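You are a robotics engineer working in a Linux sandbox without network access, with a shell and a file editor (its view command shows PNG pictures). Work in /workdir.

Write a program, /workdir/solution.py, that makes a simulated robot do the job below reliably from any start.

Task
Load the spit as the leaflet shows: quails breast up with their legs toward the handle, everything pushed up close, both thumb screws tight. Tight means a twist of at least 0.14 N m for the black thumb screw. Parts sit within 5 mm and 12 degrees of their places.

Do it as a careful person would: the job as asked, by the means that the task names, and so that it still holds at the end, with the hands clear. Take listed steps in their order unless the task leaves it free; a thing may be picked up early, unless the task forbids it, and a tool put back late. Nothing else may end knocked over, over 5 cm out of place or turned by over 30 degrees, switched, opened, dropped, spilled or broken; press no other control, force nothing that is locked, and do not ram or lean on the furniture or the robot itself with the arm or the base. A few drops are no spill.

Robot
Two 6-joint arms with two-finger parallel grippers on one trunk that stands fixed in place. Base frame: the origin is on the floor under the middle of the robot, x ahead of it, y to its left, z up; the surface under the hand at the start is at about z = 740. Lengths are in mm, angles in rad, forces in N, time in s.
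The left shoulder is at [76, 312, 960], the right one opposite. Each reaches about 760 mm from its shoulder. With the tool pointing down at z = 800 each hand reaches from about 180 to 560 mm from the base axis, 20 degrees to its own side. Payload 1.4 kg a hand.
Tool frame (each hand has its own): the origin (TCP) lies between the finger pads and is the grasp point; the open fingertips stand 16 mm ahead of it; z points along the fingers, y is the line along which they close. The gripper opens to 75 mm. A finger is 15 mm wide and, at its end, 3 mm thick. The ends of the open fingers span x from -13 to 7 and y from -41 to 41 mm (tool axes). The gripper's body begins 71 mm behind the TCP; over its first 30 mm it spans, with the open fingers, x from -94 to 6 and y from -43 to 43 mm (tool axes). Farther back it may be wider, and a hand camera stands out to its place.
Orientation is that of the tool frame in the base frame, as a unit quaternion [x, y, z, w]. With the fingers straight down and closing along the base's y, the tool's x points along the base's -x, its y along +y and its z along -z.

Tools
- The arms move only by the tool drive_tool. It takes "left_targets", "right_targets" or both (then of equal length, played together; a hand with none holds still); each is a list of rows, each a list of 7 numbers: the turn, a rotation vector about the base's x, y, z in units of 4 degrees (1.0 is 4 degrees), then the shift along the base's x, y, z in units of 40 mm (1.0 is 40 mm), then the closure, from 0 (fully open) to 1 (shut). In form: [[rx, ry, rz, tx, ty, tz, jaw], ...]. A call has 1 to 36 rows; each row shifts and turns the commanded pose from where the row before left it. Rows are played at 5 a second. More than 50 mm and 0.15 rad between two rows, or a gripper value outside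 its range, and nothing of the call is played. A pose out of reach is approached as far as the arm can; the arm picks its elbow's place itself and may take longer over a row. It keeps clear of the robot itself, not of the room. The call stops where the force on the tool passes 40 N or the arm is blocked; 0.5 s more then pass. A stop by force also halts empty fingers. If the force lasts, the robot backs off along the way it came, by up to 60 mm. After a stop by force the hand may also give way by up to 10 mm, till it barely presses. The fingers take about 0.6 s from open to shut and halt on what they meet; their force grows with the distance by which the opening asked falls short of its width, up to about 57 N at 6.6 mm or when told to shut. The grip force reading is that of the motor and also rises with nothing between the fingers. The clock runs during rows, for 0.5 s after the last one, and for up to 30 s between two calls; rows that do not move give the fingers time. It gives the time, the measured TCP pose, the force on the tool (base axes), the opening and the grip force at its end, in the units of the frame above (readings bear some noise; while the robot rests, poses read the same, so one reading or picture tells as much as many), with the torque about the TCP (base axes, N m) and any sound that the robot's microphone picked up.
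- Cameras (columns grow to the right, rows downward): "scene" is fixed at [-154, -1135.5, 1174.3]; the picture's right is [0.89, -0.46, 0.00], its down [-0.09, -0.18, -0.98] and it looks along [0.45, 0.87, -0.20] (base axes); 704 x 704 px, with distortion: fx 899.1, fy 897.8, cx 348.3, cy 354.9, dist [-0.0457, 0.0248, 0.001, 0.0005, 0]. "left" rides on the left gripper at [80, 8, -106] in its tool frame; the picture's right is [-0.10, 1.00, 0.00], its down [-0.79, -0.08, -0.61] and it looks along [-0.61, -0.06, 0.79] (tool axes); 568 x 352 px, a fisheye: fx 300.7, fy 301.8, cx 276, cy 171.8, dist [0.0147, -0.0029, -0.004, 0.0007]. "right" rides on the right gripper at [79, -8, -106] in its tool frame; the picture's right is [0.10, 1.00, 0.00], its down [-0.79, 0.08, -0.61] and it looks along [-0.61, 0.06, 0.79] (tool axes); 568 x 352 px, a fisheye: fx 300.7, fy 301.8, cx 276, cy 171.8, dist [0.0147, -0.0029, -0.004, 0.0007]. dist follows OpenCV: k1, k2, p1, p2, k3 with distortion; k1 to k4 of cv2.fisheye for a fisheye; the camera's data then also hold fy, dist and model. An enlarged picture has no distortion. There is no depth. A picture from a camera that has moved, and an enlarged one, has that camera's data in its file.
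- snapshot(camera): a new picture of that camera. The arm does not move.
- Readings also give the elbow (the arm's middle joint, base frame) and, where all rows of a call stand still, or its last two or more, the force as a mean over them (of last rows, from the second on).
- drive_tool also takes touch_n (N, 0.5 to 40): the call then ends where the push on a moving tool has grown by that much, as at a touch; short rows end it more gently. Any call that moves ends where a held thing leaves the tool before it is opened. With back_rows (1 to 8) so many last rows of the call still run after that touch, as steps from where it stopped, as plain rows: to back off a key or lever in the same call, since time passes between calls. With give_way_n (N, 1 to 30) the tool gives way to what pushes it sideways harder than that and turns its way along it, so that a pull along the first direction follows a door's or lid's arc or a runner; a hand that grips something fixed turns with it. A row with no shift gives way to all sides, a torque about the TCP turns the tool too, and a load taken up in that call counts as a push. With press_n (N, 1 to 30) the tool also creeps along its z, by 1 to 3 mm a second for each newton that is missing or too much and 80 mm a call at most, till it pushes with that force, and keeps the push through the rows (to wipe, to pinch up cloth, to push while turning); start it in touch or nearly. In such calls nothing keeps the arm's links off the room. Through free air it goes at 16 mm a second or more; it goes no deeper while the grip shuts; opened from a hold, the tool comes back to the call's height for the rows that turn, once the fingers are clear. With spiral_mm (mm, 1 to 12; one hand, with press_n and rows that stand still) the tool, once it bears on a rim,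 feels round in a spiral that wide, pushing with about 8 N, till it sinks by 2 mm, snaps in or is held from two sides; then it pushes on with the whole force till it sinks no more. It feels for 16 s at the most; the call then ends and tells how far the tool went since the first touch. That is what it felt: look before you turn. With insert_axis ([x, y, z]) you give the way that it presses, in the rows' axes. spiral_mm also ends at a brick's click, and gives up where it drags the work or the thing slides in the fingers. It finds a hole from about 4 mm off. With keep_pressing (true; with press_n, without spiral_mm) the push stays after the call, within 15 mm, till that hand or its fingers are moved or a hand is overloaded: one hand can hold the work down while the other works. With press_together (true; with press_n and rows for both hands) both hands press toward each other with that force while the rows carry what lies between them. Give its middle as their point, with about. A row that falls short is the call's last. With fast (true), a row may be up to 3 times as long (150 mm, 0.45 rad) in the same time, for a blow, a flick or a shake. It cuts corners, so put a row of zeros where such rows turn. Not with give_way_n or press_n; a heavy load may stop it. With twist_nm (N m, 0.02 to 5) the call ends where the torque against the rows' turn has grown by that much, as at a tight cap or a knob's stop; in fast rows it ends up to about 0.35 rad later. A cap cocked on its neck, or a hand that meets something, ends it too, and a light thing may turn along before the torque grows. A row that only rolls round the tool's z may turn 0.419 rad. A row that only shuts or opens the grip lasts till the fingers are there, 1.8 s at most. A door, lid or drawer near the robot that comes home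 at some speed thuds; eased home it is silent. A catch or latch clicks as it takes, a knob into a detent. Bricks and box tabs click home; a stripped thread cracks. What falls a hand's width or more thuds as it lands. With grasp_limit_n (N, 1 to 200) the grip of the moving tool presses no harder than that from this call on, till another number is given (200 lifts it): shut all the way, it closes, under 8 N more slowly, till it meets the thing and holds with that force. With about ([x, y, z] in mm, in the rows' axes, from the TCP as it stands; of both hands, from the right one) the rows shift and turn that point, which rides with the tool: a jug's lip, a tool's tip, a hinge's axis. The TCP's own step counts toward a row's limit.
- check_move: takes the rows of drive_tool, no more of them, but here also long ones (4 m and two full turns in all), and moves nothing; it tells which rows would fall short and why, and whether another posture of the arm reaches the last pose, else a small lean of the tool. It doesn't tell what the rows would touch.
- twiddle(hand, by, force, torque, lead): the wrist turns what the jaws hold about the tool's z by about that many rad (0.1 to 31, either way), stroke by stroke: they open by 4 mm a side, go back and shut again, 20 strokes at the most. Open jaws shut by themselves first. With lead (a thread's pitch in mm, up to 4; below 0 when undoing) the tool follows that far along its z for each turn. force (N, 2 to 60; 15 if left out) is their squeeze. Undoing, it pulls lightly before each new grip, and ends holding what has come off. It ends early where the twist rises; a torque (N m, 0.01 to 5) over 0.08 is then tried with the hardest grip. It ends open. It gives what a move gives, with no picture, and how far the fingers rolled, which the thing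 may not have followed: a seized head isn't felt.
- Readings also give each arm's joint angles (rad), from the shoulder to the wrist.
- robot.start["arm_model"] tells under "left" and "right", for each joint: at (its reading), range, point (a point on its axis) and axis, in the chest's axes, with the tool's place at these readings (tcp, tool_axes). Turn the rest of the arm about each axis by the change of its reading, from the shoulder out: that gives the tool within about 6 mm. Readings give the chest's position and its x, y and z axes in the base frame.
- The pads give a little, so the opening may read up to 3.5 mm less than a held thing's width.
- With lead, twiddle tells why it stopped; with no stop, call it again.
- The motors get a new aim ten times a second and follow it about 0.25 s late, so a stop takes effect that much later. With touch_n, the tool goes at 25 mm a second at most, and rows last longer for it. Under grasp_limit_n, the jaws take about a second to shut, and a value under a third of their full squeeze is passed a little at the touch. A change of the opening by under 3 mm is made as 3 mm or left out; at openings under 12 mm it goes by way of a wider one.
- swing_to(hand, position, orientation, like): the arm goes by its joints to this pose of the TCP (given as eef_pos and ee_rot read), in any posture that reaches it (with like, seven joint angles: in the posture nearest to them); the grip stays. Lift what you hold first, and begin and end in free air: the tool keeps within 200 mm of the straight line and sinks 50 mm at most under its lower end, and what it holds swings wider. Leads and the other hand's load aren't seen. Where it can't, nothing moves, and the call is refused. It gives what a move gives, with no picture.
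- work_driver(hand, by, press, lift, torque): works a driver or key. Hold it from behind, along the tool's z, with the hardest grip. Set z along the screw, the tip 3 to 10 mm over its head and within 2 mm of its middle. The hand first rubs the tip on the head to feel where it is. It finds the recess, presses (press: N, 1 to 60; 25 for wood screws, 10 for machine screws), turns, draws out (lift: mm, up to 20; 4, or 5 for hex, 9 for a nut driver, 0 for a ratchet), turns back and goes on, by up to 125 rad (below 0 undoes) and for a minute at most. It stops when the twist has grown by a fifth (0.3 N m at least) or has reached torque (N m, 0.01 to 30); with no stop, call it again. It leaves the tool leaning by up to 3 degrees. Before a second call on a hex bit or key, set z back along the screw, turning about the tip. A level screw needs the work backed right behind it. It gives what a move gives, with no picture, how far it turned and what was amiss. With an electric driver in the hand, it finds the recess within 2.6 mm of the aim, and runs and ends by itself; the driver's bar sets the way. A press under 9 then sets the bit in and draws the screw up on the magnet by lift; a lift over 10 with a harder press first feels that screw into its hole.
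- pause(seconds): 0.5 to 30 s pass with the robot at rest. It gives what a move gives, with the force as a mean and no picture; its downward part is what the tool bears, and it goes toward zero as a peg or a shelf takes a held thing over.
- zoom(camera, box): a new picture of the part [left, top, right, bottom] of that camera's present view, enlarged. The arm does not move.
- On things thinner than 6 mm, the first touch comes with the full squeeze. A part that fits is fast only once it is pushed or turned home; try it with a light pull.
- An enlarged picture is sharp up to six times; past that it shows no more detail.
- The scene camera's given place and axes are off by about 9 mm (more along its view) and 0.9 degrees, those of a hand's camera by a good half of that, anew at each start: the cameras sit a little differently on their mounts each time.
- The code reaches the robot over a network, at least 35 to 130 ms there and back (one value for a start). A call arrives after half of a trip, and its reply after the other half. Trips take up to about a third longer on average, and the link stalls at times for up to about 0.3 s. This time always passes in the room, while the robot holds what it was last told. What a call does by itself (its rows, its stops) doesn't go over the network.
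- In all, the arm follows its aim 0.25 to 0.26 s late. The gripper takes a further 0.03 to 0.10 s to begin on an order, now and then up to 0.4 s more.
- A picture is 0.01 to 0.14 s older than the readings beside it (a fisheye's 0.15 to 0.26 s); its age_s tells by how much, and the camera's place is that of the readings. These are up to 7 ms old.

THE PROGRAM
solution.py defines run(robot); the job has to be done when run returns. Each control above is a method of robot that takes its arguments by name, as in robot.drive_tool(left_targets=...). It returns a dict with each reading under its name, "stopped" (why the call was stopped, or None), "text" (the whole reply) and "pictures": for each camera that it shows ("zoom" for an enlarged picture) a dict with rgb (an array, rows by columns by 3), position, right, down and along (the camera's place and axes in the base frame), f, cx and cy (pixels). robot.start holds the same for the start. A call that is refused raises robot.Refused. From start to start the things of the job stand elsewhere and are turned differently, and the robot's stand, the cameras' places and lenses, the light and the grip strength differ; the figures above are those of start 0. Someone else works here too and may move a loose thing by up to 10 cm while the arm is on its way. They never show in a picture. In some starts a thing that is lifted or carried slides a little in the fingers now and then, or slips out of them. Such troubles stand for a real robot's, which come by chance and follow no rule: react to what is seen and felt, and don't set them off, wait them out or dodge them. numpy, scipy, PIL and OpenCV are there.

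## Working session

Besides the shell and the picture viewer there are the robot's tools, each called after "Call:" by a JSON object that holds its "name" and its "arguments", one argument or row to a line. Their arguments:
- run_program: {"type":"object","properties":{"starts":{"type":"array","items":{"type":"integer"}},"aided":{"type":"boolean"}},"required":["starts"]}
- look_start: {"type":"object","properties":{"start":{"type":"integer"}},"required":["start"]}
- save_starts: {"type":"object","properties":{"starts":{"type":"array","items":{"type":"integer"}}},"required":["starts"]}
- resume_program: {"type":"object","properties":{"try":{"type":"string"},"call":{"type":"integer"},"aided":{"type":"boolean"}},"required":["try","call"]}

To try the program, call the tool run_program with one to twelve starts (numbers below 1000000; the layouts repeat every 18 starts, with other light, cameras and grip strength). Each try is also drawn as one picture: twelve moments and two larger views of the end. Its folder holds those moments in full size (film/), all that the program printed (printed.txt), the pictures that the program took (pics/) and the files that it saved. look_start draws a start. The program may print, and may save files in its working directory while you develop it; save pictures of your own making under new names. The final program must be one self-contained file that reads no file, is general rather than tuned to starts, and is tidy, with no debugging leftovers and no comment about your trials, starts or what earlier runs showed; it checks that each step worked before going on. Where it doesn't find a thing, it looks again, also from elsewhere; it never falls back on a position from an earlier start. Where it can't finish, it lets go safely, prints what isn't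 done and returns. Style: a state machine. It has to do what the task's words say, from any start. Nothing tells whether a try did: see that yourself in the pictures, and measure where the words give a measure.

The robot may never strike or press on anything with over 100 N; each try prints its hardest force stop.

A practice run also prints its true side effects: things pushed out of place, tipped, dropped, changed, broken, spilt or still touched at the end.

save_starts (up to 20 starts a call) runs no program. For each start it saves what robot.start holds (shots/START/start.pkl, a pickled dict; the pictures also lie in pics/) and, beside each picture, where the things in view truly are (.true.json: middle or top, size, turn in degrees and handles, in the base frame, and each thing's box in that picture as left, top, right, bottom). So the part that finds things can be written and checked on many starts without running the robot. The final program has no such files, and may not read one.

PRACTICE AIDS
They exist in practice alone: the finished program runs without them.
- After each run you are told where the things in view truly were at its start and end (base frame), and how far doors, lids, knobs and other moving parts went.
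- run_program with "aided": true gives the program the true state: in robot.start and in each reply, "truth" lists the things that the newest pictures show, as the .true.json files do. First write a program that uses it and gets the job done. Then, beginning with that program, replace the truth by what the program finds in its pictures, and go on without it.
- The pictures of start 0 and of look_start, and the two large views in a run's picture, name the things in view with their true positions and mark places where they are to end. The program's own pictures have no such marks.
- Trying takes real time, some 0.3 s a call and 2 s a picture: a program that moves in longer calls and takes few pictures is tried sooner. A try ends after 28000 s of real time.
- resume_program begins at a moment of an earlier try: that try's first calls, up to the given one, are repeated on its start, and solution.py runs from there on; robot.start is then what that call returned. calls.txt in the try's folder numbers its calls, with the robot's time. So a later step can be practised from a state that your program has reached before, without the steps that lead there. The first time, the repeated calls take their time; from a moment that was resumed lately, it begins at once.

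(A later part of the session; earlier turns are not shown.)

```bash
cd /workdir; wc -l src/*.py; cat src/a_base.py src/b_robot.py
```

```text
   171 src/a_base.py
   367 src/b_robot.py
   153 src/c_calib.py
   162 src/d_shapes.py
   138 src/e_fit.py
   135 src/f_world.py
   149 src/g_parts.py
   117 src/h_plans.py
   125 src/i_hands.py
   268 src/j_scan.py
   262 src/k_rod.py
   130 src/l_screws.py
   262 src/m_job.py
  2439 total
"""Loads a quail spit with a two-armed robot, as the leaflet shows."""
import collections
import contextlib
import copy
import functools
import itertools

import cv2
import numpy as np
from scipy.linalg import block_diag
from scipy.spatial.transform import Rotation

# ---------------------------------------------------------------------------
# Geometry helpers (mm, rad; poses are 4 x 4 matrices)
# ---------------------------------------------------------------------------
EX, EY, EZ = np.eye(3)
deg = np.radians


def turn(vector):
    return cv2.Rodrigues(np.asarray(vector, float))[0]


def turn_vector(matrix):
    return Rotation.from_matrix(matrix).as_rotvec()


def pose(rotation=None, position=(0, 0, 0)):
    T = np.eye(4)
    if rotation is not None:
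        T[:3, :3] = rotation
    T[:3, 3] = position
    return T


def inverse(T):
    return pose(T[:3, :3].T, -T[:3, :3].T @ T[:3, 3])


def apply(T, points):
    return np.asarray(points, float) @ T[:3, :3].T + T[:3, 3]


def shifted(T, shift):
    return pose(T[:3, :3], T[:3, 3] + shift)


def turned(T, vector, about):
    """T turned by a rotation vector about a point, both in the base frame."""
    R = turn(vector)
    return pose(R @ T[:3, :3], about + R @ (T[:3, 3] - about))


def difference(A, B):
    """Rotation vector and shift that lead from pose B to pose A."""
    return np.r_[turn_vector(A[:3, :3] @ B[:3, :3].T), A[:3, 3] - B[:3, 3]]


def between(A, B, share):
    d = difference(B, A) * share
    return pose(turn(d[:3]) @ A[:3, :3], A[:3, 3] + d[3:])


def unit(v):
    v = np.asarray(v, float)
    return v / np.maximum(np.linalg.norm(v, axis=-1, keepdims=True), 1e-12)


def norm(v):
    return np.linalg.norm(v, axis=-1)


def skew(v):
    return np.cross(np.eye(3), v[..., None, :])


def axes_from(y, z):
    """Rotation with the given z axis and its y axis as near as can be to y."""
    z = unit(z)
    x = unit(np.cross(y, z))
    return np.c_[x, np.cross(z, x), z]


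class Trouble(Exception):
    """A step did not work out."""


class Missing(Trouble):
    """A part is not where it was thought to be."""


class Dropped(Missing):
    """A part has left the fingers."""


class Stuck(Exception):
    """There is no point in trying on."""


# ---------------------------------------------------------------------------
# Arm kinematics (side: +1 left, -1 right)
# ---------------------------------------------------------------------------
JOINT_LOW = np.array([-2.583, -1.536, 0.035, -1.536, 0.035, -2.059])
JOINT_HIGH = np.array([3.019, 2.059, 3.054, 1.536, 3.107, 2.059])
UPPER_ARM, FOREARM, ELBOW_BEND, WRIST_LINK = 264.0, 252.24, 0.2402, 74.1
WRIST_TO_TCP = np.array([44.0, 0.0, 166.3])


def shoulder(side):
    return np.array([60.0, 300.0 * side, 960.0])


def chain(q, side):
    """Tool pose, and a point on each joint's axis with that axis."""
    out = np.array([np.cos(q[0]), -side * np.sin(q[0]), 0.0])
    across = np.array([-out[1], out[0], 0.0])

    def link(angle):
        return out * np.sin(angle) + EZ * np.cos(angle)

    pitch = q[1] + q[2] + q[3]
    p0 = shoulder(side)
    p1 = p0 + 20 * out
    p2 = p1 + UPPER_ARM * link(q[1])
    p3 = p2 + FOREARM * link(q[1] + q[2] - ELBOW_BEND)
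    p4 = p3 + WRIST_LINK * link(pitch)
    swing = link(pitch - np.pi / 2)
    R = np.array([-swing, across, link(pitch)]).T
    R = turn(swing * side * (q[4] - np.pi / 2)) @ R @ turn(-side * q[5] * EZ)
    axes = np.array([-side * EZ, across, across, across, side * swing, -side * R[:, 2]])
    return pose(R, p4 + R @ WRIST_TO_TCP), np.array([p0, p1, p2, p3, p4, p4]), axes


def forward(q, side):
    return chain(q, side)[0]


def jacobian(q, side):
    """Rows: turn (rad) and shift (mm) of the tool for each joint."""
    T, points, axes = chain(q, side)
    return np.r_[axes.T, np.cross(axes, T[:3, 3] - points).T]


def solve_joints(T, side):
    """Joint angles for a tool pose, or None beyond the arm's length."""
    R = T[:3, :3]
    wrist = T[:3, 3] - R @ WRIST_TO_TCP - shoulder(side)
    heading = np.arctan2(wrist[1], wrist[0])
    out = np.array([np.cos(heading), np.sin(heading), 0.0])
    z = R[:, 2]
    pitch = np.arctan2(z @ out, z[2]) % (2 * np.pi)
    swing = EZ * np.sin(pitch) - out * np.cos(pitch)
    u = wrist @ out - 20 - WRIST_LINK * np.sin(pitch)
    v = wrist[2] - WRIST_LINK * np.cos(pitch)
    c = (u * u + v * v - UPPER_ARM ** 2 - FOREARM ** 2) / (2 * UPPER_ARM * FOREARM)
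    if abs(c) > 1:
        return None
    elbow = np.arccos(c)
    lean = np.arctan2(u, v) - np.arctan2(FOREARM * np.sin(elbow), UPPER_ARM + FOREARM * c)
    sideways = np.clip(z[1] * out[0] - z[0] * out[1], -1, 1)
    return np.array([-side * heading, lean, elbow + ELBOW_BEND, pitch - lean - elbow - ELBOW_BEND,
                     np.pi / 2 + side * np.arcsin(sideways),
                     -side * np.arctan2(swing @ R[:, 1], -swing @ R[:, 0])])


def wrist_load(q, side):
    """Gravity's torque (N m) on the wrist joints; the joints give a little under it."""
    T, points, axes = chain(q, side)
    moments = np.cross(points[4] + 65 * T[:3, 2] - points, -9.3e-3 * EZ)
    return (axes * moments).sum(1) * [0, 0, 0, 1, 1, 0]


# ---------------------------------------------------------------------------
# Cameras
# ---------------------------------------------------------------------------
class View:
    """A picture with the calibrated pose of its camera."""

    def __init__(self, picture, T):
        self.rgb = picture["rgb"]
        self.T = T
        self.focal = np.array([picture["f"], picture.get("fy", picture["f"])], float)
        self.centre = np.array([picture["cx"], picture["cy"]], float)
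        self.dist = picture["dist"] if picture.get("model") == "fisheye" else None
        self.size = np.array(self.rgb.shape[1::-1])
        self.blind = np.zeros(self.rgb.shape[:2], bool)
        self.screens = []

    @property
    def eye(self):
        return self.T[:3, 3]

    def scale(self, point):
        """Pixels to a millimetre at a point."""
        return self.focal[0] / norm(point - self.eye)

    def slopes(self, blur):
        """Change of log brightness over one blur width: along columns and rows, for each colour."""
        return self._slopes(2 ** (round(2 * np.log2(blur)) / 2))

    @functools.lru_cache(maxsize=10)
    def _slopes(self, blur):
        smooth = cv2.GaussianBlur(np.log(self.rgb.astype(np.float32) + 25), (0, 0), blur)
        return np.concatenate([cv2.Sobel(smooth, -1, *way, ksize=1, scale=blur / 2) for way in ((1, 0), (0, 1))], 2)

    def _fisheye(self, angle):
        return 1 + sum(k * angle ** (2 * i + 2) for i, k in enumerate(self.dist))

    def project(self, points):
        local = (np.asarray(points, float) - self.eye) @ self.T[:3, :3]
        if self.dist is None:
            scale = 1 / np.maximum(local[..., 2], 1e-3)
        else:
            radius = np.maximum(norm(local[..., :2]), 1e-9)
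            angle = np.minimum(np.arctan2(radius, local[..., 2]), 1.5)
            scale = angle * self._fisheye(angle) / radius
        return local[..., :2] * scale[..., None] * self.focal + self.centre

    def local_rays(self, pixels):
        xy = (np.asarray(pixels, float) - self.centre) / self.focal
        if self.dist is None:
            return unit(np.concatenate([xy, np.ones_like(xy[..., :1])], -1))
        radius = angle = np.maximum(norm(xy), 1e-9)
        for _ in range(5):
            angle = radius / self._fisheye(angle)
        return np.concatenate([xy * (np.sin(angle) / radius)[..., None], np.cos(angle)[..., None]], -1)

    def rays(self, pixels):
        return self.local_rays(pixels) @ self.T[:3, :3].T

    def on_level(self, pixels, z):
        rays = self.rays(pixels)
        return self.eye + rays * ((z - self.eye[2]) / np.minimum(rays[..., 2], -1e-3))[..., None]

    def cover(self, things, above=0.0, border=1.2):
        """Marks the part of the picture that things take up as blind, but for pieces that are not above a height."""
        mask = self.blind.astype(np.uint8)
        for thing in things:
            for corners in thing.shape.pieces:
                corners = apply(thing.T, corners)
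                if ((corners - self.eye) @ self.T[:3, 2]).min() > 10 and corners[:, 2].max() > above:
                    hull = cv2.convexHull(np.clip(self.project(corners), -9000, 9000).astype(np.int32))
                    cv2.fillConvexPoly(mask, hull, 1)
                    cv2.polylines(mask, [hull], True, 1, 1 + int(2 * border * self.scale(thing.place)))
        self.blind = mask > 0

    def shows(self, pixels, border=2):
        """Which pixels lie in the picture and are not hidden by the hand."""
        inside = ((pixels >= border) & (pixels < self.size - 1 - border)).all(-1)
        index = np.where(inside[..., None], np.rint(pixels), 0).astype(int)
        return inside & ~self.blind[index[..., 1], index[..., 0]]


def camera_pose(picture):
    axes = np.array([picture["right"], picture["down"], picture["along"]], float).T
    return pose(Rotation.from_matrix(axes).as_matrix(), picture["position"])


# ---------------------------------------------------------------------------
# Arms: soft joints with friction and backlash, driven through Cartesian rows
# ---------------------------------------------------------------------------
FRICTION_LAG = np.array([0.010, 0.023, 0.020, 0.021, 0.018, 0.013])
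BACKLASH = deg([0.19, 0.07, 0.0, 0.04, 0.09, 0.08])
STIFFNESS = np.array([75.0, 75.0, 75.0, 10.0, 10.0, 10.0])
WRIST_GIVE = deg(0.55)
FULL_OPENING = 75.0


class Arm:
    """One arm. Its poses and joint angles are the true ones, after calibration."""

    def __init__(self, robot, name, side):
        self.robot, self.name, self.side = robot, name, side
        self.motors = np.delete(robot.start["arm_model"][name]["at"], 2)
        self.command = forward(self.motors, side)
        self.aim = self.motors.copy()
        self.wide_picture = robot.start["pictures"][name]
        self.nominal_mount = inverse(self.command) @ camera_pose(self.wide_picture)
        self.set_calibration(np.zeros(19))
        self.play = np.zeros(6)
        self.lag = np.array([FRICTION_LAG, -FRICTION_LAG])
        self.way, self.taut, self.strain = np.zeros(6), np.zeros(6), np.zeros(6)
        self.opening = self.width = FULL_OPENING
        self.torque = np.zeros(3)
        self.stopped, self.in_step, self.rested = None, True, False
        self.held, self.grasp, self.held_width, self.unladen_lag = None, None, 0.0, self.lag.copy()

    def set_calibration(self, values):
        """Six joint offsets, the camera's mount, the shoulder's pose and the amount of backlash."""
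        self.calibration, self.offsets, self.slack = values, values[:6], 1 + values[18]
        self.mount = self.nominal_mount @ pose(turn(values[6:9]), values[9:12])
        self.base = shifted(turned(np.eye(4), values[12:15], shoulder(self.side)), values[15:18])

    def joints_for(self, motors, play):
        q = motors + self.offsets + play * self.slack
        return q + WRIST_GIVE * wrist_load(q, self.side)

    def motors_for(self, q):
        return q - self.offsets - WRIST_GIVE * wrist_load(q, self.side)

    def tool_at(self, q):
        return self.base @ forward(q, self.side)

    @property
    def q(self):
        return self.joints_for(self.motors, self.play)

    @property
    def tool(self):
        return self.tool_at(self.q)

    @property
    def held_pose(self):
        return self.tool @ inverse(self.grasp)

    def reach(self, T, margin=0.07):
        """Joint angles for a tool pose, or None if a joint would be near its end."""
        q = solve_joints(inverse(self.base) @ T, self.side)
        if q is None or q[2] < ELBOW_BEND + 0.22 + 2 * margin:
            return None
        motors = q - self.offsets
        return q if min((motors - JOINT_LOW).min(), (JOINT_HIGH - motors).min()) > margin else None

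    # -- readings
    def read(self, reply):
        motors = np.delete(reply[self.name + "_joint angles"], 2)
        self.play = np.clip(self.play - (motors - self.motors), -BACKLASH, BACKLASH)
        self.motors = motors
        self.width, self.torque = reply[self.name + "_width"], np.array(reply[self.name + "_torque"])
        self.stopped, self.rested = reply["stopped"], False

    def rest(self):
        """The joints creep on for a moment after a move, and pictures lag."""
        if not self.rested:
            self.read(self.robot.pause(seconds=0.5))
            self.rested = True

    def lose_aim(self, reason):
        """After a stop the robot aims at where the arm stands; that is known only roughly until the next swing."""
        self.stopped, self.in_step = reason, False
        self.aim, self.taut, self.strain = self.motors.copy(), np.zeros(6), np.zeros(6)
        self.command = forward(self.aim, self.side)

    def regain_aim(self):
        """Gives the robot an absolute aim, so that its rows count from a known pose again."""
        self.aim, self.taut = np.clip(self.motors, JOINT_LOW + 0.03, JOINT_HIGH - 0.03), np.zeros(6)
        self.command = forward(self.aim, self.side)
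        try:
            self.read(self.robot.swing_to(hand=self.name, position=self.command[:3, 3].tolist(),
                                          orientation=Rotation.from_matrix(self.command[:3, :3]).as_quat().tolist(),
                                          like=np.insert(self.aim, 2, 0).tolist()))
            self.in_step = True
        except self.robot.Refused:
            pass

    def snapshot(self):
        self.rest()
        return self._view(self.robot.snapshot(camera=self.name)["pictures"][self.name])

    def zoom(self, point, size):
        """Enlarged picture of about so many mm round a point."""
        self.rest()
        wide = View(self.wide_picture, self.tool @ self.mount)
        half = np.clip(wide.focal[0] * size / 2 / norm(point - wide.eye), 40, wide.size[1] / 2 - 1)
        middle = np.clip(wide.project(point), half, wide.size - half - 0.01)
        box = [float(v) for v in np.r_[middle - half, middle + half]]
        return self._view(self.robot.zoom(camera=self.name, box=box)["pictures"]["zoom"])

    def _view(self, picture):
        view = View(picture, self.tool @ self.mount)
        view.cover(hand_at(self.tool, self.width))
        return view

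    # -- rows
    def aims_along(self, path, load=None):
        """Motor aims that make the joints follow a path in spite of their friction and backlash.

        load is the torque (N m) and force (N) that the tool is to exert by the end of the path."""
        aims = []
        previous = start = self.q
        lead = self.aim - self.strain - self.motors - self.play * self.slack
        first_strain, self.strain = self.strain, np.zeros(6)
        if load is not None:
            self.strain = jacobian(path[-1], self.side).T @ (load * [1, 1, 1, 1e-3, 1e-3, 1e-3]) / STIFFNESS
        for i, q in enumerate(path):
            moves = np.abs(q - previous) > 0.0011
            self.way = np.where(moves, np.sign(q - previous), self.way)
            self.taut = np.where((self.way == self.taut) & (np.abs(q - start) < 0.15), self.taut, 0)
            lag = np.where(self.way > 0, self.lag[0], self.lag[1]) - 0.003 * self.way * (self.taut == 0)
            lead = np.where(moves, lag + self.way * BACKLASH * self.slack, lead)
            previous = np.where(moves, q, previous)
            strain = first_strain + (self.strain - first_strain) * (i + 1) / len(path)
            aims.append(self.motors_for(previous) + lead + strain)
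        return aims

    def rows_to(self, aims, openings):
        """Rows of drive_tool that lead through the motor aims."""
        rows = []
        for aim, opening in zip(aims, openings):
            aim = np.clip(aim, JOINT_LOW + 0.01, JOINT_HIGH - 0.01)
            aim[2] = max(aim[2], ELBOW_BEND + 0.12)
            size = difference(forward(aim, self.side), self.command)
            count = int(max(norm(size[:3]) / 0.135, norm(size[3:]) / 45)) + 1
            for share in np.arange(1, count + 1) / count:
                T = forward(self.aim + (aim - self.aim) * share, self.side)
                step = difference(T, self.command)
                closure = float(np.clip(1 - opening / FULL_OPENING, 0, 1))
                rows.append([*map(float, step[:3] / deg(4)), *map(float, step[3:] / 40), closure])
                self.command = T
            self.aim, self.opening = aim, opening
        return rows

    def learn_lag(self, before):
        """Notes how far each joint stays behind its aim after a move in free air."""
        lead, step = self.aim - self.motors, self.motors - before
        usual = np.array([FRICTION_LAG, -FRICTION_LAG])
        for j in np.flatnonzero(self.way):
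            side = 0 if self.way[j] > 0 else 1
            if step[j] * self.way[j] > 0.001:
                self.lag[side, j], self.taut[j] = lead[j], self.way[j]
            elif (lead[j] - self.lag[side, j]) * self.way[j] > -0.002:
                self.lag[side, j], self.taut[j] = lead[j] + 0.0005 * self.way[j], self.way[j]
        self.lag = np.clip(self.lag, usual - 0.02, usual + 0.02)

    # -- paths
    def joint_path(self, goal, start=None):
        start = self.q if start is None else start
        marks = [forward(start + (goal - start) * s, self.side) for s in np.linspace(0, 1, 5)]
        steps = np.array([difference(b, a) for a, b in zip(marks, marks[1:])])
        rows = max(norm(steps[:, :3]).sum() / 0.12, norm(steps[:, 3:]).sum() / 39, np.abs(goal - start).max() / 0.15)
        return [start + (goal - start) * s for s in eased(rows)]

    def straight_path(self, goal, step=12.0, start=None):
        start = self.tool if start is None else start
        d = difference(goal, start)
        rows = max(norm(d[3:]) / step, norm(d[:3]) * 200 / step)
        path = [self.reach(between(start, goal, s), 0.02) for s in eased(rows)]
        if any(q is None for q in path):
            raise Trouble("a straight move leaves the reach of the %s arm" % self.name)
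        return path

    # -- moves
    def follow(self, path, load=None, opening=None, **options):
        opening = self.opening if opening is None else opening
        before = self.motors
        aims = self.aims_along(path, load)
        drive({self: self.rows_to(aims + aims[-1:], itertools.repeat(opening))}, **options)
        if load is None and not self.stopped:
            self.learn_lag(before)
        if self.held and self.stopped:
            self.read(self.robot.pause(seconds=1.0) | {"stopped": self.stopped})
        if self.held and self.width < 0.6 * self.held_width:
            thing, self.held = self.held, None
            thing.put(self.held_pose)
            raise Dropped("the %s has slipped out of the %s hand" % (thing.name, self.name))

    def settle(self, goal, tolerance=1.0, tries=6, loose=()):
        """Works the tool onto a pose, moving as few joints as will do, since each one sticks and slips.

        Along the directions in loose the place matters little. Returns the miss that is left."""
        weights = np.diag([90.0, 90.0, 90.0, 1.0, 1.0, 1.0])
        for direction in loose:
            weights[3:, 3:] -= 0.75 * np.outer(direction, direction)
        for attempt in range(tries + 1):
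            miss = weights @ difference(goal, self.tool)
            if norm(miss) < tolerance or attempt == tries:
                return norm(miss)
            effects = weights @ jacobian(self.q, self.side)
            options = []
            for chosen in itertools.product((0, 1), repeat=6):
                step = np.linalg.lstsq(effects * chosen, miss, rcond=1e-6)[0]
                scatter = np.where(np.sign(step) == self.taut, 0.0018, 0.003) + np.maximum(0.004 - np.abs(step), 0)
                options.append((norm(miss - effects @ step) ** 2 + ((effects * chosen * scatter) ** 2).sum(), step))
            self.follow([self.q + min(options[1:], key=lambda option: option[0])[1]])

    def glide(self, goal, step=12.0, **options):
        self.follow(self.straight_path(goal, step), **options)

    def slide(self, start, direction, distance, limit, step=10.0, free=0.0):
        """Moves the tool along a line from the pose start, pushing with at most limit N. Returns how far it got.

        Up to the distance free nothing is expected in the way."""
        force, stuck = 0.0, False
        done = (self.tool[:3, 3] - start[:3, 3]) @ direction
        while done < distance - 1.2:
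            ahead = min(done + (3 if stuck else np.clip(free - done, step, 70)), distance)
            self.follow(self.straight_path(shifted(start, ahead * direction), np.clip((ahead - done) / 3, 5, 20)),
                        load=np.r_[0, 0, 0, force * direction])
            before, done = done, (self.tool[:3, 3] - start[:3, 3]) @ direction
            stuck = done - before < 0.3 * (ahead - before)
            if not self.in_step:
                self.regain_aim()
                break
            if stuck and force >= limit:
                break
            force = np.clip(force + (0.5 * limit if stuck else 0.15 * (ahead - done)), 0, limit)
        if force > 1:
            self.follow([self.q], load=np.zeros(6))
        return done

    def relax(self):
        """Takes the strain out of the joints, so that the hand stays put when it lets go."""
        self.strain, self.taut = np.zeros(6), np.zeros(6)
        drive({self: self.rows_to([self.motors + np.clip(self.lag.mean(0), -0.008, 0.008)], [self.opening])})

    def withdraw(self, shift):
        """Moves the tool by as much of a shift as the arm can reach."""
        for share in np.linspace(1, 0.1, 10):
            if self.reach(shifted(self.tool, share * shift), 0.03) is not None:
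                return self.glide(shifted(self.tool, share * shift), 8)

    def set_fingers(self, opening, **options):
        drive({self: self.rows_to([self.aim], [opening])}, **options)


def eased(rows):
    """Shares of a way, one for each row, that start and end gently."""
    count = int(np.ceil(rows)) + (2 if rows > 2 else 0)
    speed = np.minimum(1, np.minimum(np.arange(1, count + 1), np.arange(count, 0, -1) - 0.4) / 2.2)
    return np.cumsum(speed) / speed.sum() if count > 1 else np.ones(1)


def drive(rows_of, **options):
    """Plays rows for one arm or both."""
    count = max(map(len, rows_of.values()))
    padded = {arm: rows + [[0.0] * 6 + rows[-1][6:]] * (count - len(rows)) for arm, rows in rows_of.items()}
    robot = next(iter(rows_of)).robot
    for first in range(0, count, 36):
        reply = robot.drive_tool(**{arm.name + "_targets": rows[first:first + 36] for arm, rows in padded.items()},
                                 **options)
        for arm in rows_of:
            arm.read(reply)
        if reply["stopped"] or any("out of reach" in key for key in reply):
            for arm in rows_of:
                arm.lose_aim(reply["stopped"] or "out of reach")
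            break
    return reply
```

```bash
cd /workdir; cat src/c_calib.py src/d_shapes.py
```

```text
# ---------------------------------------------------------------------------
# Self-calibration: bundle adjustment of the hand cameras' pictures
# ---------------------------------------------------------------------------
CALIBRATION_SPREAD = np.r_[deg([1.5, 1.0, 1.0, 3.0, 3.0, 3.0]), deg([0.5, 0.5, 0.5]), 4.0, 4.0, 9.0,
                           deg([0.4, 0.4, 0.4]), 2.5, 2.5, 2.5, 0.3]
POSE_SLACK = np.r_[deg([0.1, 0.1, 0.1]), 0.5, 0.5, 0.5]


def hand_in_picture(views):
    """Mask of the dark hand, which stays put while the rest of the picture changes."""
    brightest = np.percentile([view.rgb.max(2) for view in views], 80, axis=0)
    level = 0.62 * np.median(brightest[:100])
    return cv2.dilate((brightest < level).astype(np.uint8), np.ones((21, 21), np.uint8)) > 0


def feature_tracks(views):
    """Features matched over the views: for each sighting its view, its track and its ray."""
    sift = cv2.SIFT_create(1200, contrastThreshold=0.012)
    rays, marks = [], []
    for view in views:
        keys, descriptors = sift.detectAndCompute(cv2.cvtColor(view.rgb, cv2.COLOR_RGB2GRAY),
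                                                  (~view.blind).astype(np.uint8))
        rays.append(view.local_rays(np.array([key.pt for key in keys]) - 0.25))
        marks.append(np.sqrt(descriptors / descriptors.sum(1, keepdims=True)))
    parent = {}

    def root(key):
        while parent.setdefault(key, key) != key:
            key = parent[key]
        return key

    for i, j in itertools.combinations(range(len(views)), 2):
        likeness = marks[i] @ marks[j].T
        a, b = np.arange(len(likeness)), likeness.argmax(1)
        best, mutual = likeness[a, b], likeness.argmax(0)[b] == a
        likeness[a, b] = 0
        normals = unit(np.cross(rays[i] @ views[i].T[:3, :3].T, views[i].eye - views[j].eye))
        off_plane = np.abs((normals * (rays[j][b] @ views[j].T[:3, :3].T)).sum(1))
        keep = mutual & (1 - best < 0.64 * (1 - likeness.max(1))) & (off_plane < 0.22)
        a, b = a[keep], b[keep]
        if len(a) < 12:
            continue
        _, good = cv2.findEssentialMat(rays[i][a, :2] / rays[i][a, 2:], rays[j][b, :2] / rays[j][b, 2:],
                                       np.eye(3), cv2.RANSAC, 0.999, 0.004)
        if good is not None and good.sum() >= 12:
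            for x, y in zip(a[good.ravel() > 0], b[good.ravel() > 0]):
                parent[root((i, x))] = root((j, y))
    groups = {}
    for key in list(parent):
        groups.setdefault(root(key), []).append(key)
    tracks = [g for g in groups.values() if len(g) >= 3 and len({i for i, _ in g}) == len(g)]
    sightings = [(i, n, rays[i][k]) for n, track in enumerate(tracks) for i, k in track]
    if len(tracks) < 100:
        raise Trouble("too few features to calibrate the arms")
    return tuple(np.array(column) for column in zip(*sightings))


def summed(index, values, count):
    total = np.zeros((count,) + values.shape[1:])
    np.add.at(total, index, values)
    return total


def calibrate(arms, shots):
    """Fits the arms' calibration to shots (arm, motors, play, view) and corrects the views' poses."""
    views = [shot[3] for shot in shots]
    cam, track, rays = feature_tracks(views)
    cams, tracks, size = len(views), track.max() + 1, len(CALIBRATION_SPREAD)

    def predicted(shot, nudge=0.0):
        arm, motors, play, _ = shot
        arm = copy.copy(arm)
        arm.set_calibration(arm.calibration + nudge)
        return arm.tool_at(arm.joints_for(motors, play)) @ arm.mount

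    def sight_lines():
        T = np.array([view.T for view in views])[cam]
        return T[:, :3, 3], np.einsum("nij,nj->ni", T[:, :3, :3], rays)

    eyes, lines = sight_lines()
    across = np.eye(3) - lines[:, :, None] * lines[:, None, :]
    points = np.linalg.solve(summed(track, across, tracks) + 1e-9 * np.eye(3),
                             summed(track, across @ eyes[..., None], tracks))[..., 0]
    for scale in np.repeat([0.06, 0.02, 0.008, 0.003, 0.0015], 4):
        eyes, lines = sight_lines()
        distance = norm(points[track] - eyes)
        toward = (points[track] - eyes) / distance[:, None]
        error = (toward - lines)[..., None]
        weight = (1 / (0.7 * scale * (1 + (norm(error[..., 0]) / scale) ** 2)) ** 2)[:, None, None]
        by_point = (np.eye(3) - toward[:, :, None] * toward[:, None, :]) / distance[:, None, None]
        by_cam = np.concatenate([skew(lines), -by_point], 2)
        point_t, cam_t = weight * by_point.transpose(0, 2, 1), weight * by_cam.transpose(0, 2, 1)
        point_inverse = np.linalg.inv(summed(track, point_t @ by_point, tracks) + 1e-4 * np.eye(3))
        point_slope = summed(track, point_t @ error, tracks)
        mixed = np.zeros((tracks, cams, 6, 3))
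        mixed[track, cam] = cam_t @ by_point
        mixed = mixed.reshape(tracks, cams * 6, 3)
        reduced = mixed @ point_inverse
        cam_matrix = block_diag(*summed(cam, cam_t @ by_cam, cams)) - np.tensordot(reduced, mixed, ([0, 2], [0, 2]))
        cam_slope = summed(cam, cam_t @ error, cams).ravel() - (reduced @ point_slope).sum(0).ravel()

        tie = np.zeros((cams * 6, cams * 6 + size * len(arms)))
        tie[:, :cams * 6] = np.eye(cams * 6)
        gap = np.zeros(cams * 6)
        for i, shot in enumerate(shots):
            T = predicted(shot)
            gap[6 * i:6 * i + 6] = difference(views[i].T, T)
            for k, nudge in enumerate(np.diag(CALIBRATION_SPREAD * 1e-3)):
                change = difference(predicted(shot, nudge), T) / nudge[k]
                tie[6 * i:6 * i + 6, cams * 6 + size * arms.index(shot[0]) + k] = -change
        slack = np.tile(POSE_SLACK, cams)
        tie_weight = 1 / slack ** 2 / (1 + (gap / slack / 3) ** 2)
        prior = np.tile(CALIBRATION_SPREAD ** -2, len(arms))
        step = -np.linalg.solve(
            block_diag(cam_matrix, np.diag(prior)) + tie.T @ (tie_weight[:, None] * tie),
            np.r_[cam_slope, prior * np.concatenate([arm.calibration for arm in arms])] + tie.T @ (tie_weight * gap))
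        points -= (point_inverse @ (point_slope + (step[:cams * 6] @ mixed)[..., None]))[..., 0]
        for view, change in zip(views, step[:cams * 6].reshape(-1, 6)):
            view.T = pose(turn(change[:3]) @ view.T[:3, :3], view.eye + change[3:])
        for arm, change in zip(arms, step[cams * 6:].reshape(-1, size)):
            arm.set_calibration(arm.calibration + change)
    return gap.reshape(-1, 6), np.bincount(cam[norm(error[..., 0]) < 0.004], minlength=cams)


SURVEY_JOINTS = np.array([
    (-0.8, 0.0, 2.1, 0.8, 1.1, 1.7), (-0.35, 0.3, 1.85, 0.3, 1.3, 0.6), (-0.35, 0.55, 1.4, 1.0, 1.05, 0.8),
    (-0.2, 0.6, 1.4, 1.0, 1.0, 1.7), (-0.1, -0.1, 2.15, 0.35, 1.2, 0.5), (-0.2, -0.05, 1.9, 0.8, 1.15, -0.2),
    (0.1, 0.8, 0.9, 1.2, 1.1, -0.5), (-0.4, 0.8, 0.9, 1.4, 1.7, -1.7), (0.0, 0.2, 1.7, 0.7, 1.7, -0.7),
    (0.0, 0.6, 1.4, 1.0, 2.1, -1.7), (0.4, 0.5, 1.5, 0.8, 2.0, -1.4), (0.6, -0.1, 2.1, 1.0, 1.7, -1.4),
    (0.65, 0.1, 2.0, 0.75, 2.3, -0.2), (0.4, 0.7, 1.1, 1.4, 1.9, -0.3), (0.35, 0.5, 1.1, 1.3, 1.9, 0.9),
    (0.35, -0.3, 2.35, 0.45, 2.1, 0.8), (-0.1, 0.1, 1.7, 1.35, 1.6, 0.1)])


def survey(arms):
    """Both hands look over the table from many postures; returns the shots."""
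    def shoot(arm):
        view = arm.snapshot()
        return arm, arm.motors, arm.play, view

    shots = [shoot(arm) for arm in arms]
    for q in SURVEY_JOINTS:
        paths = {arm: arm.joint_path(q) for arm in arms}
        drive({arm: arm.rows_to(arm.aims_along(path + path[-1:]), itertools.repeat(FULL_OPENING))
               for arm, path in paths.items()})
        shots += [shoot(arm) for arm in arms]
    for arm in arms:
        views = [shot[3] for shot in shots if shot[0] is arm]
        blind = hand_in_picture(views)
        for view in views:
            view.blind = blind
    return shots


# ---------------------------------------------------------------------------
# Shapes: stacks of convex slices, used for seeing things and for keeping clear of them
# ---------------------------------------------------------------------------
def square(x, half_y, half_z, y=0.0, z=0.0):
    """A rectangular ring across the x axis."""
    return np.array([(x, y + a * half_y, z + b * half_z) for a, b in ((1, 1), (-1, 1), (-1, -1), (1, -1))], float)


def lathe(profile, sides=20, y=0.0):
    """Rings round the x axis from pairs of place and radius."""
    angles = (np.arange(sides) + 0.5) * 2 * np.pi / sides
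    return np.array([np.c_[np.full(sides, x), y + r * np.cos(angles), r * np.sin(angles)] for x, r in profile])


def upright(rings):
    """Rings round the x axis, stood up so that they run round the z axis."""
    return np.asarray(rings)[..., [1, 2, 0]]


def block(low, high):
    middle, half = (np.array(high) + low) / 2, (np.array(high) - low) / 2
    return np.array([square(x, half[1], half[2], middle[1], middle[2]) for x in (low[0], high[0])])


class Shape:
    """Solids, each a stack of rings, and marks, each a ring on a face with that face's normal."""

    def __init__(self, solids, marks=(), spacing=2.5):
        self.slices, self.pieces, edges = [], [], []
        for rings in map(np.asarray, solids):
            middles = rings.mean(1)
            along = unit(np.cross(rings[0, 1] - rings[0, 0], rings[0, 2] - rings[0, 1]))
            along *= np.sign(along @ (middles[-1] - middles[0]))
            ahead = np.roll(rings, -1, 1)
            faces = unit(np.cross(ahead[1:] - rings[:-1], rings[1:] - ahead[:-1]))
            faces *= np.sign(((rings[1:] - middles[1:, None]) * faces).sum(-1))[..., None]
            caps = np.tile(along, (1, rings.shape[1], 1))
            layers = np.concatenate([-caps, faces, caps])
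            edges += zip(*(a.reshape(-1, 3) for a in (rings, ahead, layers[:-1], layers[1:])))
            edges += zip(*(a.reshape(-1, 3) for a in (rings[:-1], rings[1:], faces, np.roll(faces, 1, 1))))
            for k, sides in enumerate(faces):
                normals = np.r_[sides, [-along, along]]
                self.pieces.append(rings[k:k + 2].reshape(-1, 3))
                self.slices.append((normals, (normals * np.r_[rings[k], middles[k:k + 2]]).sum(1)))
        for ring, normal in marks:
            edges += [(a, b, normal, normal) for a, b in zip(ring, np.roll(ring, -1, 0))]
        start, end, one, other = (np.array(column, float) for column in zip(*edges))
        counts = np.ceil(norm(end - start) / spacing).astype(int)
        index = np.repeat(np.arange(len(counts)), counts)
        shares = np.concatenate([(np.arange(n) + 0.5) / n for n in counts])
        self.points = start[index] + (end - start)[index] * shares[:, None]
        self.tangents, self.faces = unit(end - start)[index], np.array([one[index], other[index]])
        bend = self.faces.prod(0).sum(1)
        self.sharp = (bend < 0.8) | (bend > 0.99999)
        self.corners = np.unique(np.r_[start, end], axis=0)
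        self.hull = np.r_[self.corners, self.points[self.sharp]]
        self.low, self.high = self.corners.min(0), self.corners.max(0)

    def clearance(self, points, enough):
        """About how far the nearest point lies outside the shape, if that is less than enough."""
        near = points[((points > self.low - enough) & (points < self.high + enough)).all(1)]
        if not len(near):
            return enough
        return min(enough, *((near @ normals.T - levels).max(1).min() for normals, levels in self.slices))

    def hides(self, points, eye, grow=-0.3):
        """Which points lie behind the shape, as seen from eye."""
        hidden = np.zeros(len(points), bool)
        for normals, levels in self.slices:
            outside, rate = points @ normals.T - levels - grow, (eye - points) @ normals.T
            crossing = -outside / np.where(np.abs(rate) < 1e-9, 1e-9, rate)
            hidden |= np.where(rate < 0, crossing, 0).max(1, initial=0) < np.where(rate >= 0, crossing, 1).min(1)
        return hidden

    def outline(self, eye):
        """The edge points that show from eye, and their tangents."""
        front = (self.faces * (eye - self.points)).sum(-1) > 0
        index = np.flatnonzero((front[0] != front[1]) | (self.sharp & front[0]))
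        index = index[~self.hides(self.points[index], eye)]
        return self.points[index], self.tangents[index]


class Fleshy(Shape):
    """A rough solid whose outline is that of chains of balls (x, y, z, radius), mirrored in y."""

    def __init__(self, solids, chains):
        super().__init__(solids, spacing=6)
        balls = np.concatenate([np.linspace(a, b, int(norm(np.subtract(a, b)) / 2.5) + 2)
                                for chain in chains for a, b in zip(chain, chain[1:])])
        self.balls = np.unique(np.r_[balls, balls * [1, -1, 1, 1]], axis=0)

    def outline(self, eye):
        centres, radii = self.balls[:, :3], self.balls[:, 3]
        sight = unit(centres - eye)
        counts = (radii * 3).astype(int)
        ball = np.repeat(np.arange(len(radii)), counts)
        angles = np.concatenate([np.arange(n) * 2 * np.pi / n for n in counts])[:, None]
        sideways = unit(np.cross(sight, EX + 0.3 * EY))
        outward = sideways[ball] * np.cos(angles) + np.cross(sight, sideways)[ball] * np.sin(angles)
        points = centres[ball] + outward * radii[ball, None]
        rays, limits = unit(points - eye), np.sqrt(1 - ((radii - 0.12) / norm(centres - eye)) ** 2)
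        free = np.arange(len(points))
        for some in (slice(None, None, 6), slice(None)):
            free = free[~(rays[free] @ sight[some].T > limits[some]).any(1)]
        return points[free], np.cross(outward, sight[ball])[free]


def tine(start, end, y):
    return lathe([(start, 1.5), (end - np.sign(end) * 7, 1.5), (end, 0.5)], 8, y)


def hole_rims(half_length, half):
    return [(square(half_length, half, half), EX), (square(-half_length, half, half), -EX)]


def finger(side):
    return Shape([upright([square(z, (6.5 - back) / 2, thick / 2, (6.5 + back) / 2, side * thick / 2)
                           for z, back, thick in ((16, -5, 3), (-11, -32, 8), (-33, -65, 15), (-44, -94, 21),
                                                  (-75, -94, 24))])], spacing=5)


# Parts: x runs along the hole (for a screw: toward its tip) and z is up.
BEARING = Shape([lathe([(-11.8, 16), (-6, 16), (-4, 13.5), (4, 13.5), (6, 16), (11.8, 16)], 24)], hole_rims(11.8, 6.5))
END_FORK = Shape([block((-11, -14, -11), (11, 14, 11)), upright(lathe([(11, 7), (21, 7)])),
                  tine(11, 46, 10.5), tine(11, 46, -10.5)],
                 hole_rims(11, 7) + [(upright(lathe([(21, 3.25)], 10))[0], EZ)])
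DOUBLE_FORK = Shape([block((-7, -14, -11), (7, 14, 11))] +
                    [tine(7 * way, 42 * way, y) for way in (1, -1) for y in (10.5, -10.5)], hole_rims(7, 7))
SCREW = Shape([lathe([(-7, 12.3), (7, 12.3)], 24), lathe([(7, 5.5), (25, 5.5)], 16), lathe([(25, 2.5), (34, 2.5)], 10)])
HANDLE = Shape([lathe([(-50, 14.4), (-34, 14.4)], 8), lathe([(-34, 14.1), (45, 14.1), (50, 11)], 8)],
               [(square(-50, 6.5, 6.5), -EX)], spacing=4)
QUAIL = Fleshy([lathe([(-47, 19), (-35, 27), (22, 27), (47, 13)], 10) + 5.5 * EZ], [
    [(-34.7, 13.0, 4.9, 8.9), (-23.9, 5.9, 1.0, 18.5), (25.3, 2.2, -6.2, 12.1)],                             # flank
    [(-36.4, 9.9, 19.0, 8.8), (-24.8, 7.6, 20.4, 12.1), (-8.6, 9.6, 19.7, 9.5)],                             # breast
    [(6.1, 17.3, 15.2, 10.1), (26.8, 14.2, 16.2, 6.4), (38.7, 9.5, 11.7, 3.8), (43.5, 7.6, 10.0, 4.4)],      # leg
    [(4.7, 12.3, -5.4, 13.4), (16.3, 11.1, -4.1, 13.6)],                                                     # thigh
    [(-21.7, 23.4, -3.1, 3.0), (-13.0, 25.0, -6.1, 3.9), (-39.3, 21.3, -14.1, 3.4)],                         # wing
    [(-42.1, 4.4, -10.9, 4.9), (-42.1, 0.0, -10.9, 4.9)],                                                    # neck
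    [(29.7, 0.0, -8.8, 9.2), (41.5, 0.0, -9.8, 3.8)]])                                                       # tail

# Furniture. The stand's origin is the middle of its collar's face; x runs along the rod.
ROD_HEIGHT, ROD_LENGTH, POINT_LENGTH = 80.0, 448.0, 15.0
STAND = Shape([block((-89, -49.5, -ROD_HEIGHT), (0, 49.5, -70)), block((-73.5, -20.5, -70), (-14, 20.5, 21.5)),
               lathe([(-14, 13), (0, 13)]), upright(lathe([(37, 18), (49, 18)], 9)) - [44, 0, 0],
               block((-125, -4, -4), (-73.5, 4, 4))], spacing=5)
COLLAR = Shape([block((-40, -20.5, -60), (-14, 20.5, 21.5)), lathe([(-14, 13), (0, 13)]), block((0, -4, -4), (50, 4, 4))])
ROD = Shape([[square(0, 4, 4), square(ROD_LENGTH - POINT_LENGTH, 4, 4), square(ROD_LENGTH, 1, 1)]], spacing=4)
ROD_END = Shape([[square(-60, 4, 4), square(-POINT_LENGTH, 4, 4), square(0, 1, 1)]], spacing=2)
HOLDER = Shape([block((-55, -25, -9), (55, 25, 9))], spacing=6)
TRAY = Shape([block((-200, -57.5, -7), (200, 57.5, -3))] +
             [block((-200, y - 2, -3), (200, y + 2, 7)) for y in (-55.5, 55.5)] +
             [block((x - 2, -57.5, -3), (x + 2, 57.5, 7)) for x in (-198, 198)], spacing=10)
LEAFLET = Shape([[np.array([(x, 0, 0), (x, 192, 0), (x, 192, 264), (x, 136, 264)], float) for x in (-210, 210)]],
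                spacing=15)

# The robot: its base in the base frame, its hand in the tool frame.
ROBOT_BASE = Shape([block((-200, -465, 600), (160, 465, 862)), block((-200, -70, 862), (60, 70, 1400))] +
                   [block((-10, y - 65, 862), (125, y + 65, 1000)) for y in (-300, 300)], spacing=25)
FINGERS = {1: finger(1), -1: finger(-1)}
PALM = Shape([block((-94, -43, -101), (7, 43, -71)), upright(lathe([(-200, 32), (-101, 32)], 8)) - [44, 0, 0],
              block((-20, -12, -122), (75, 12, -108)), block((66, -24, -130), (102, 24, -94))], spacing=10)
```

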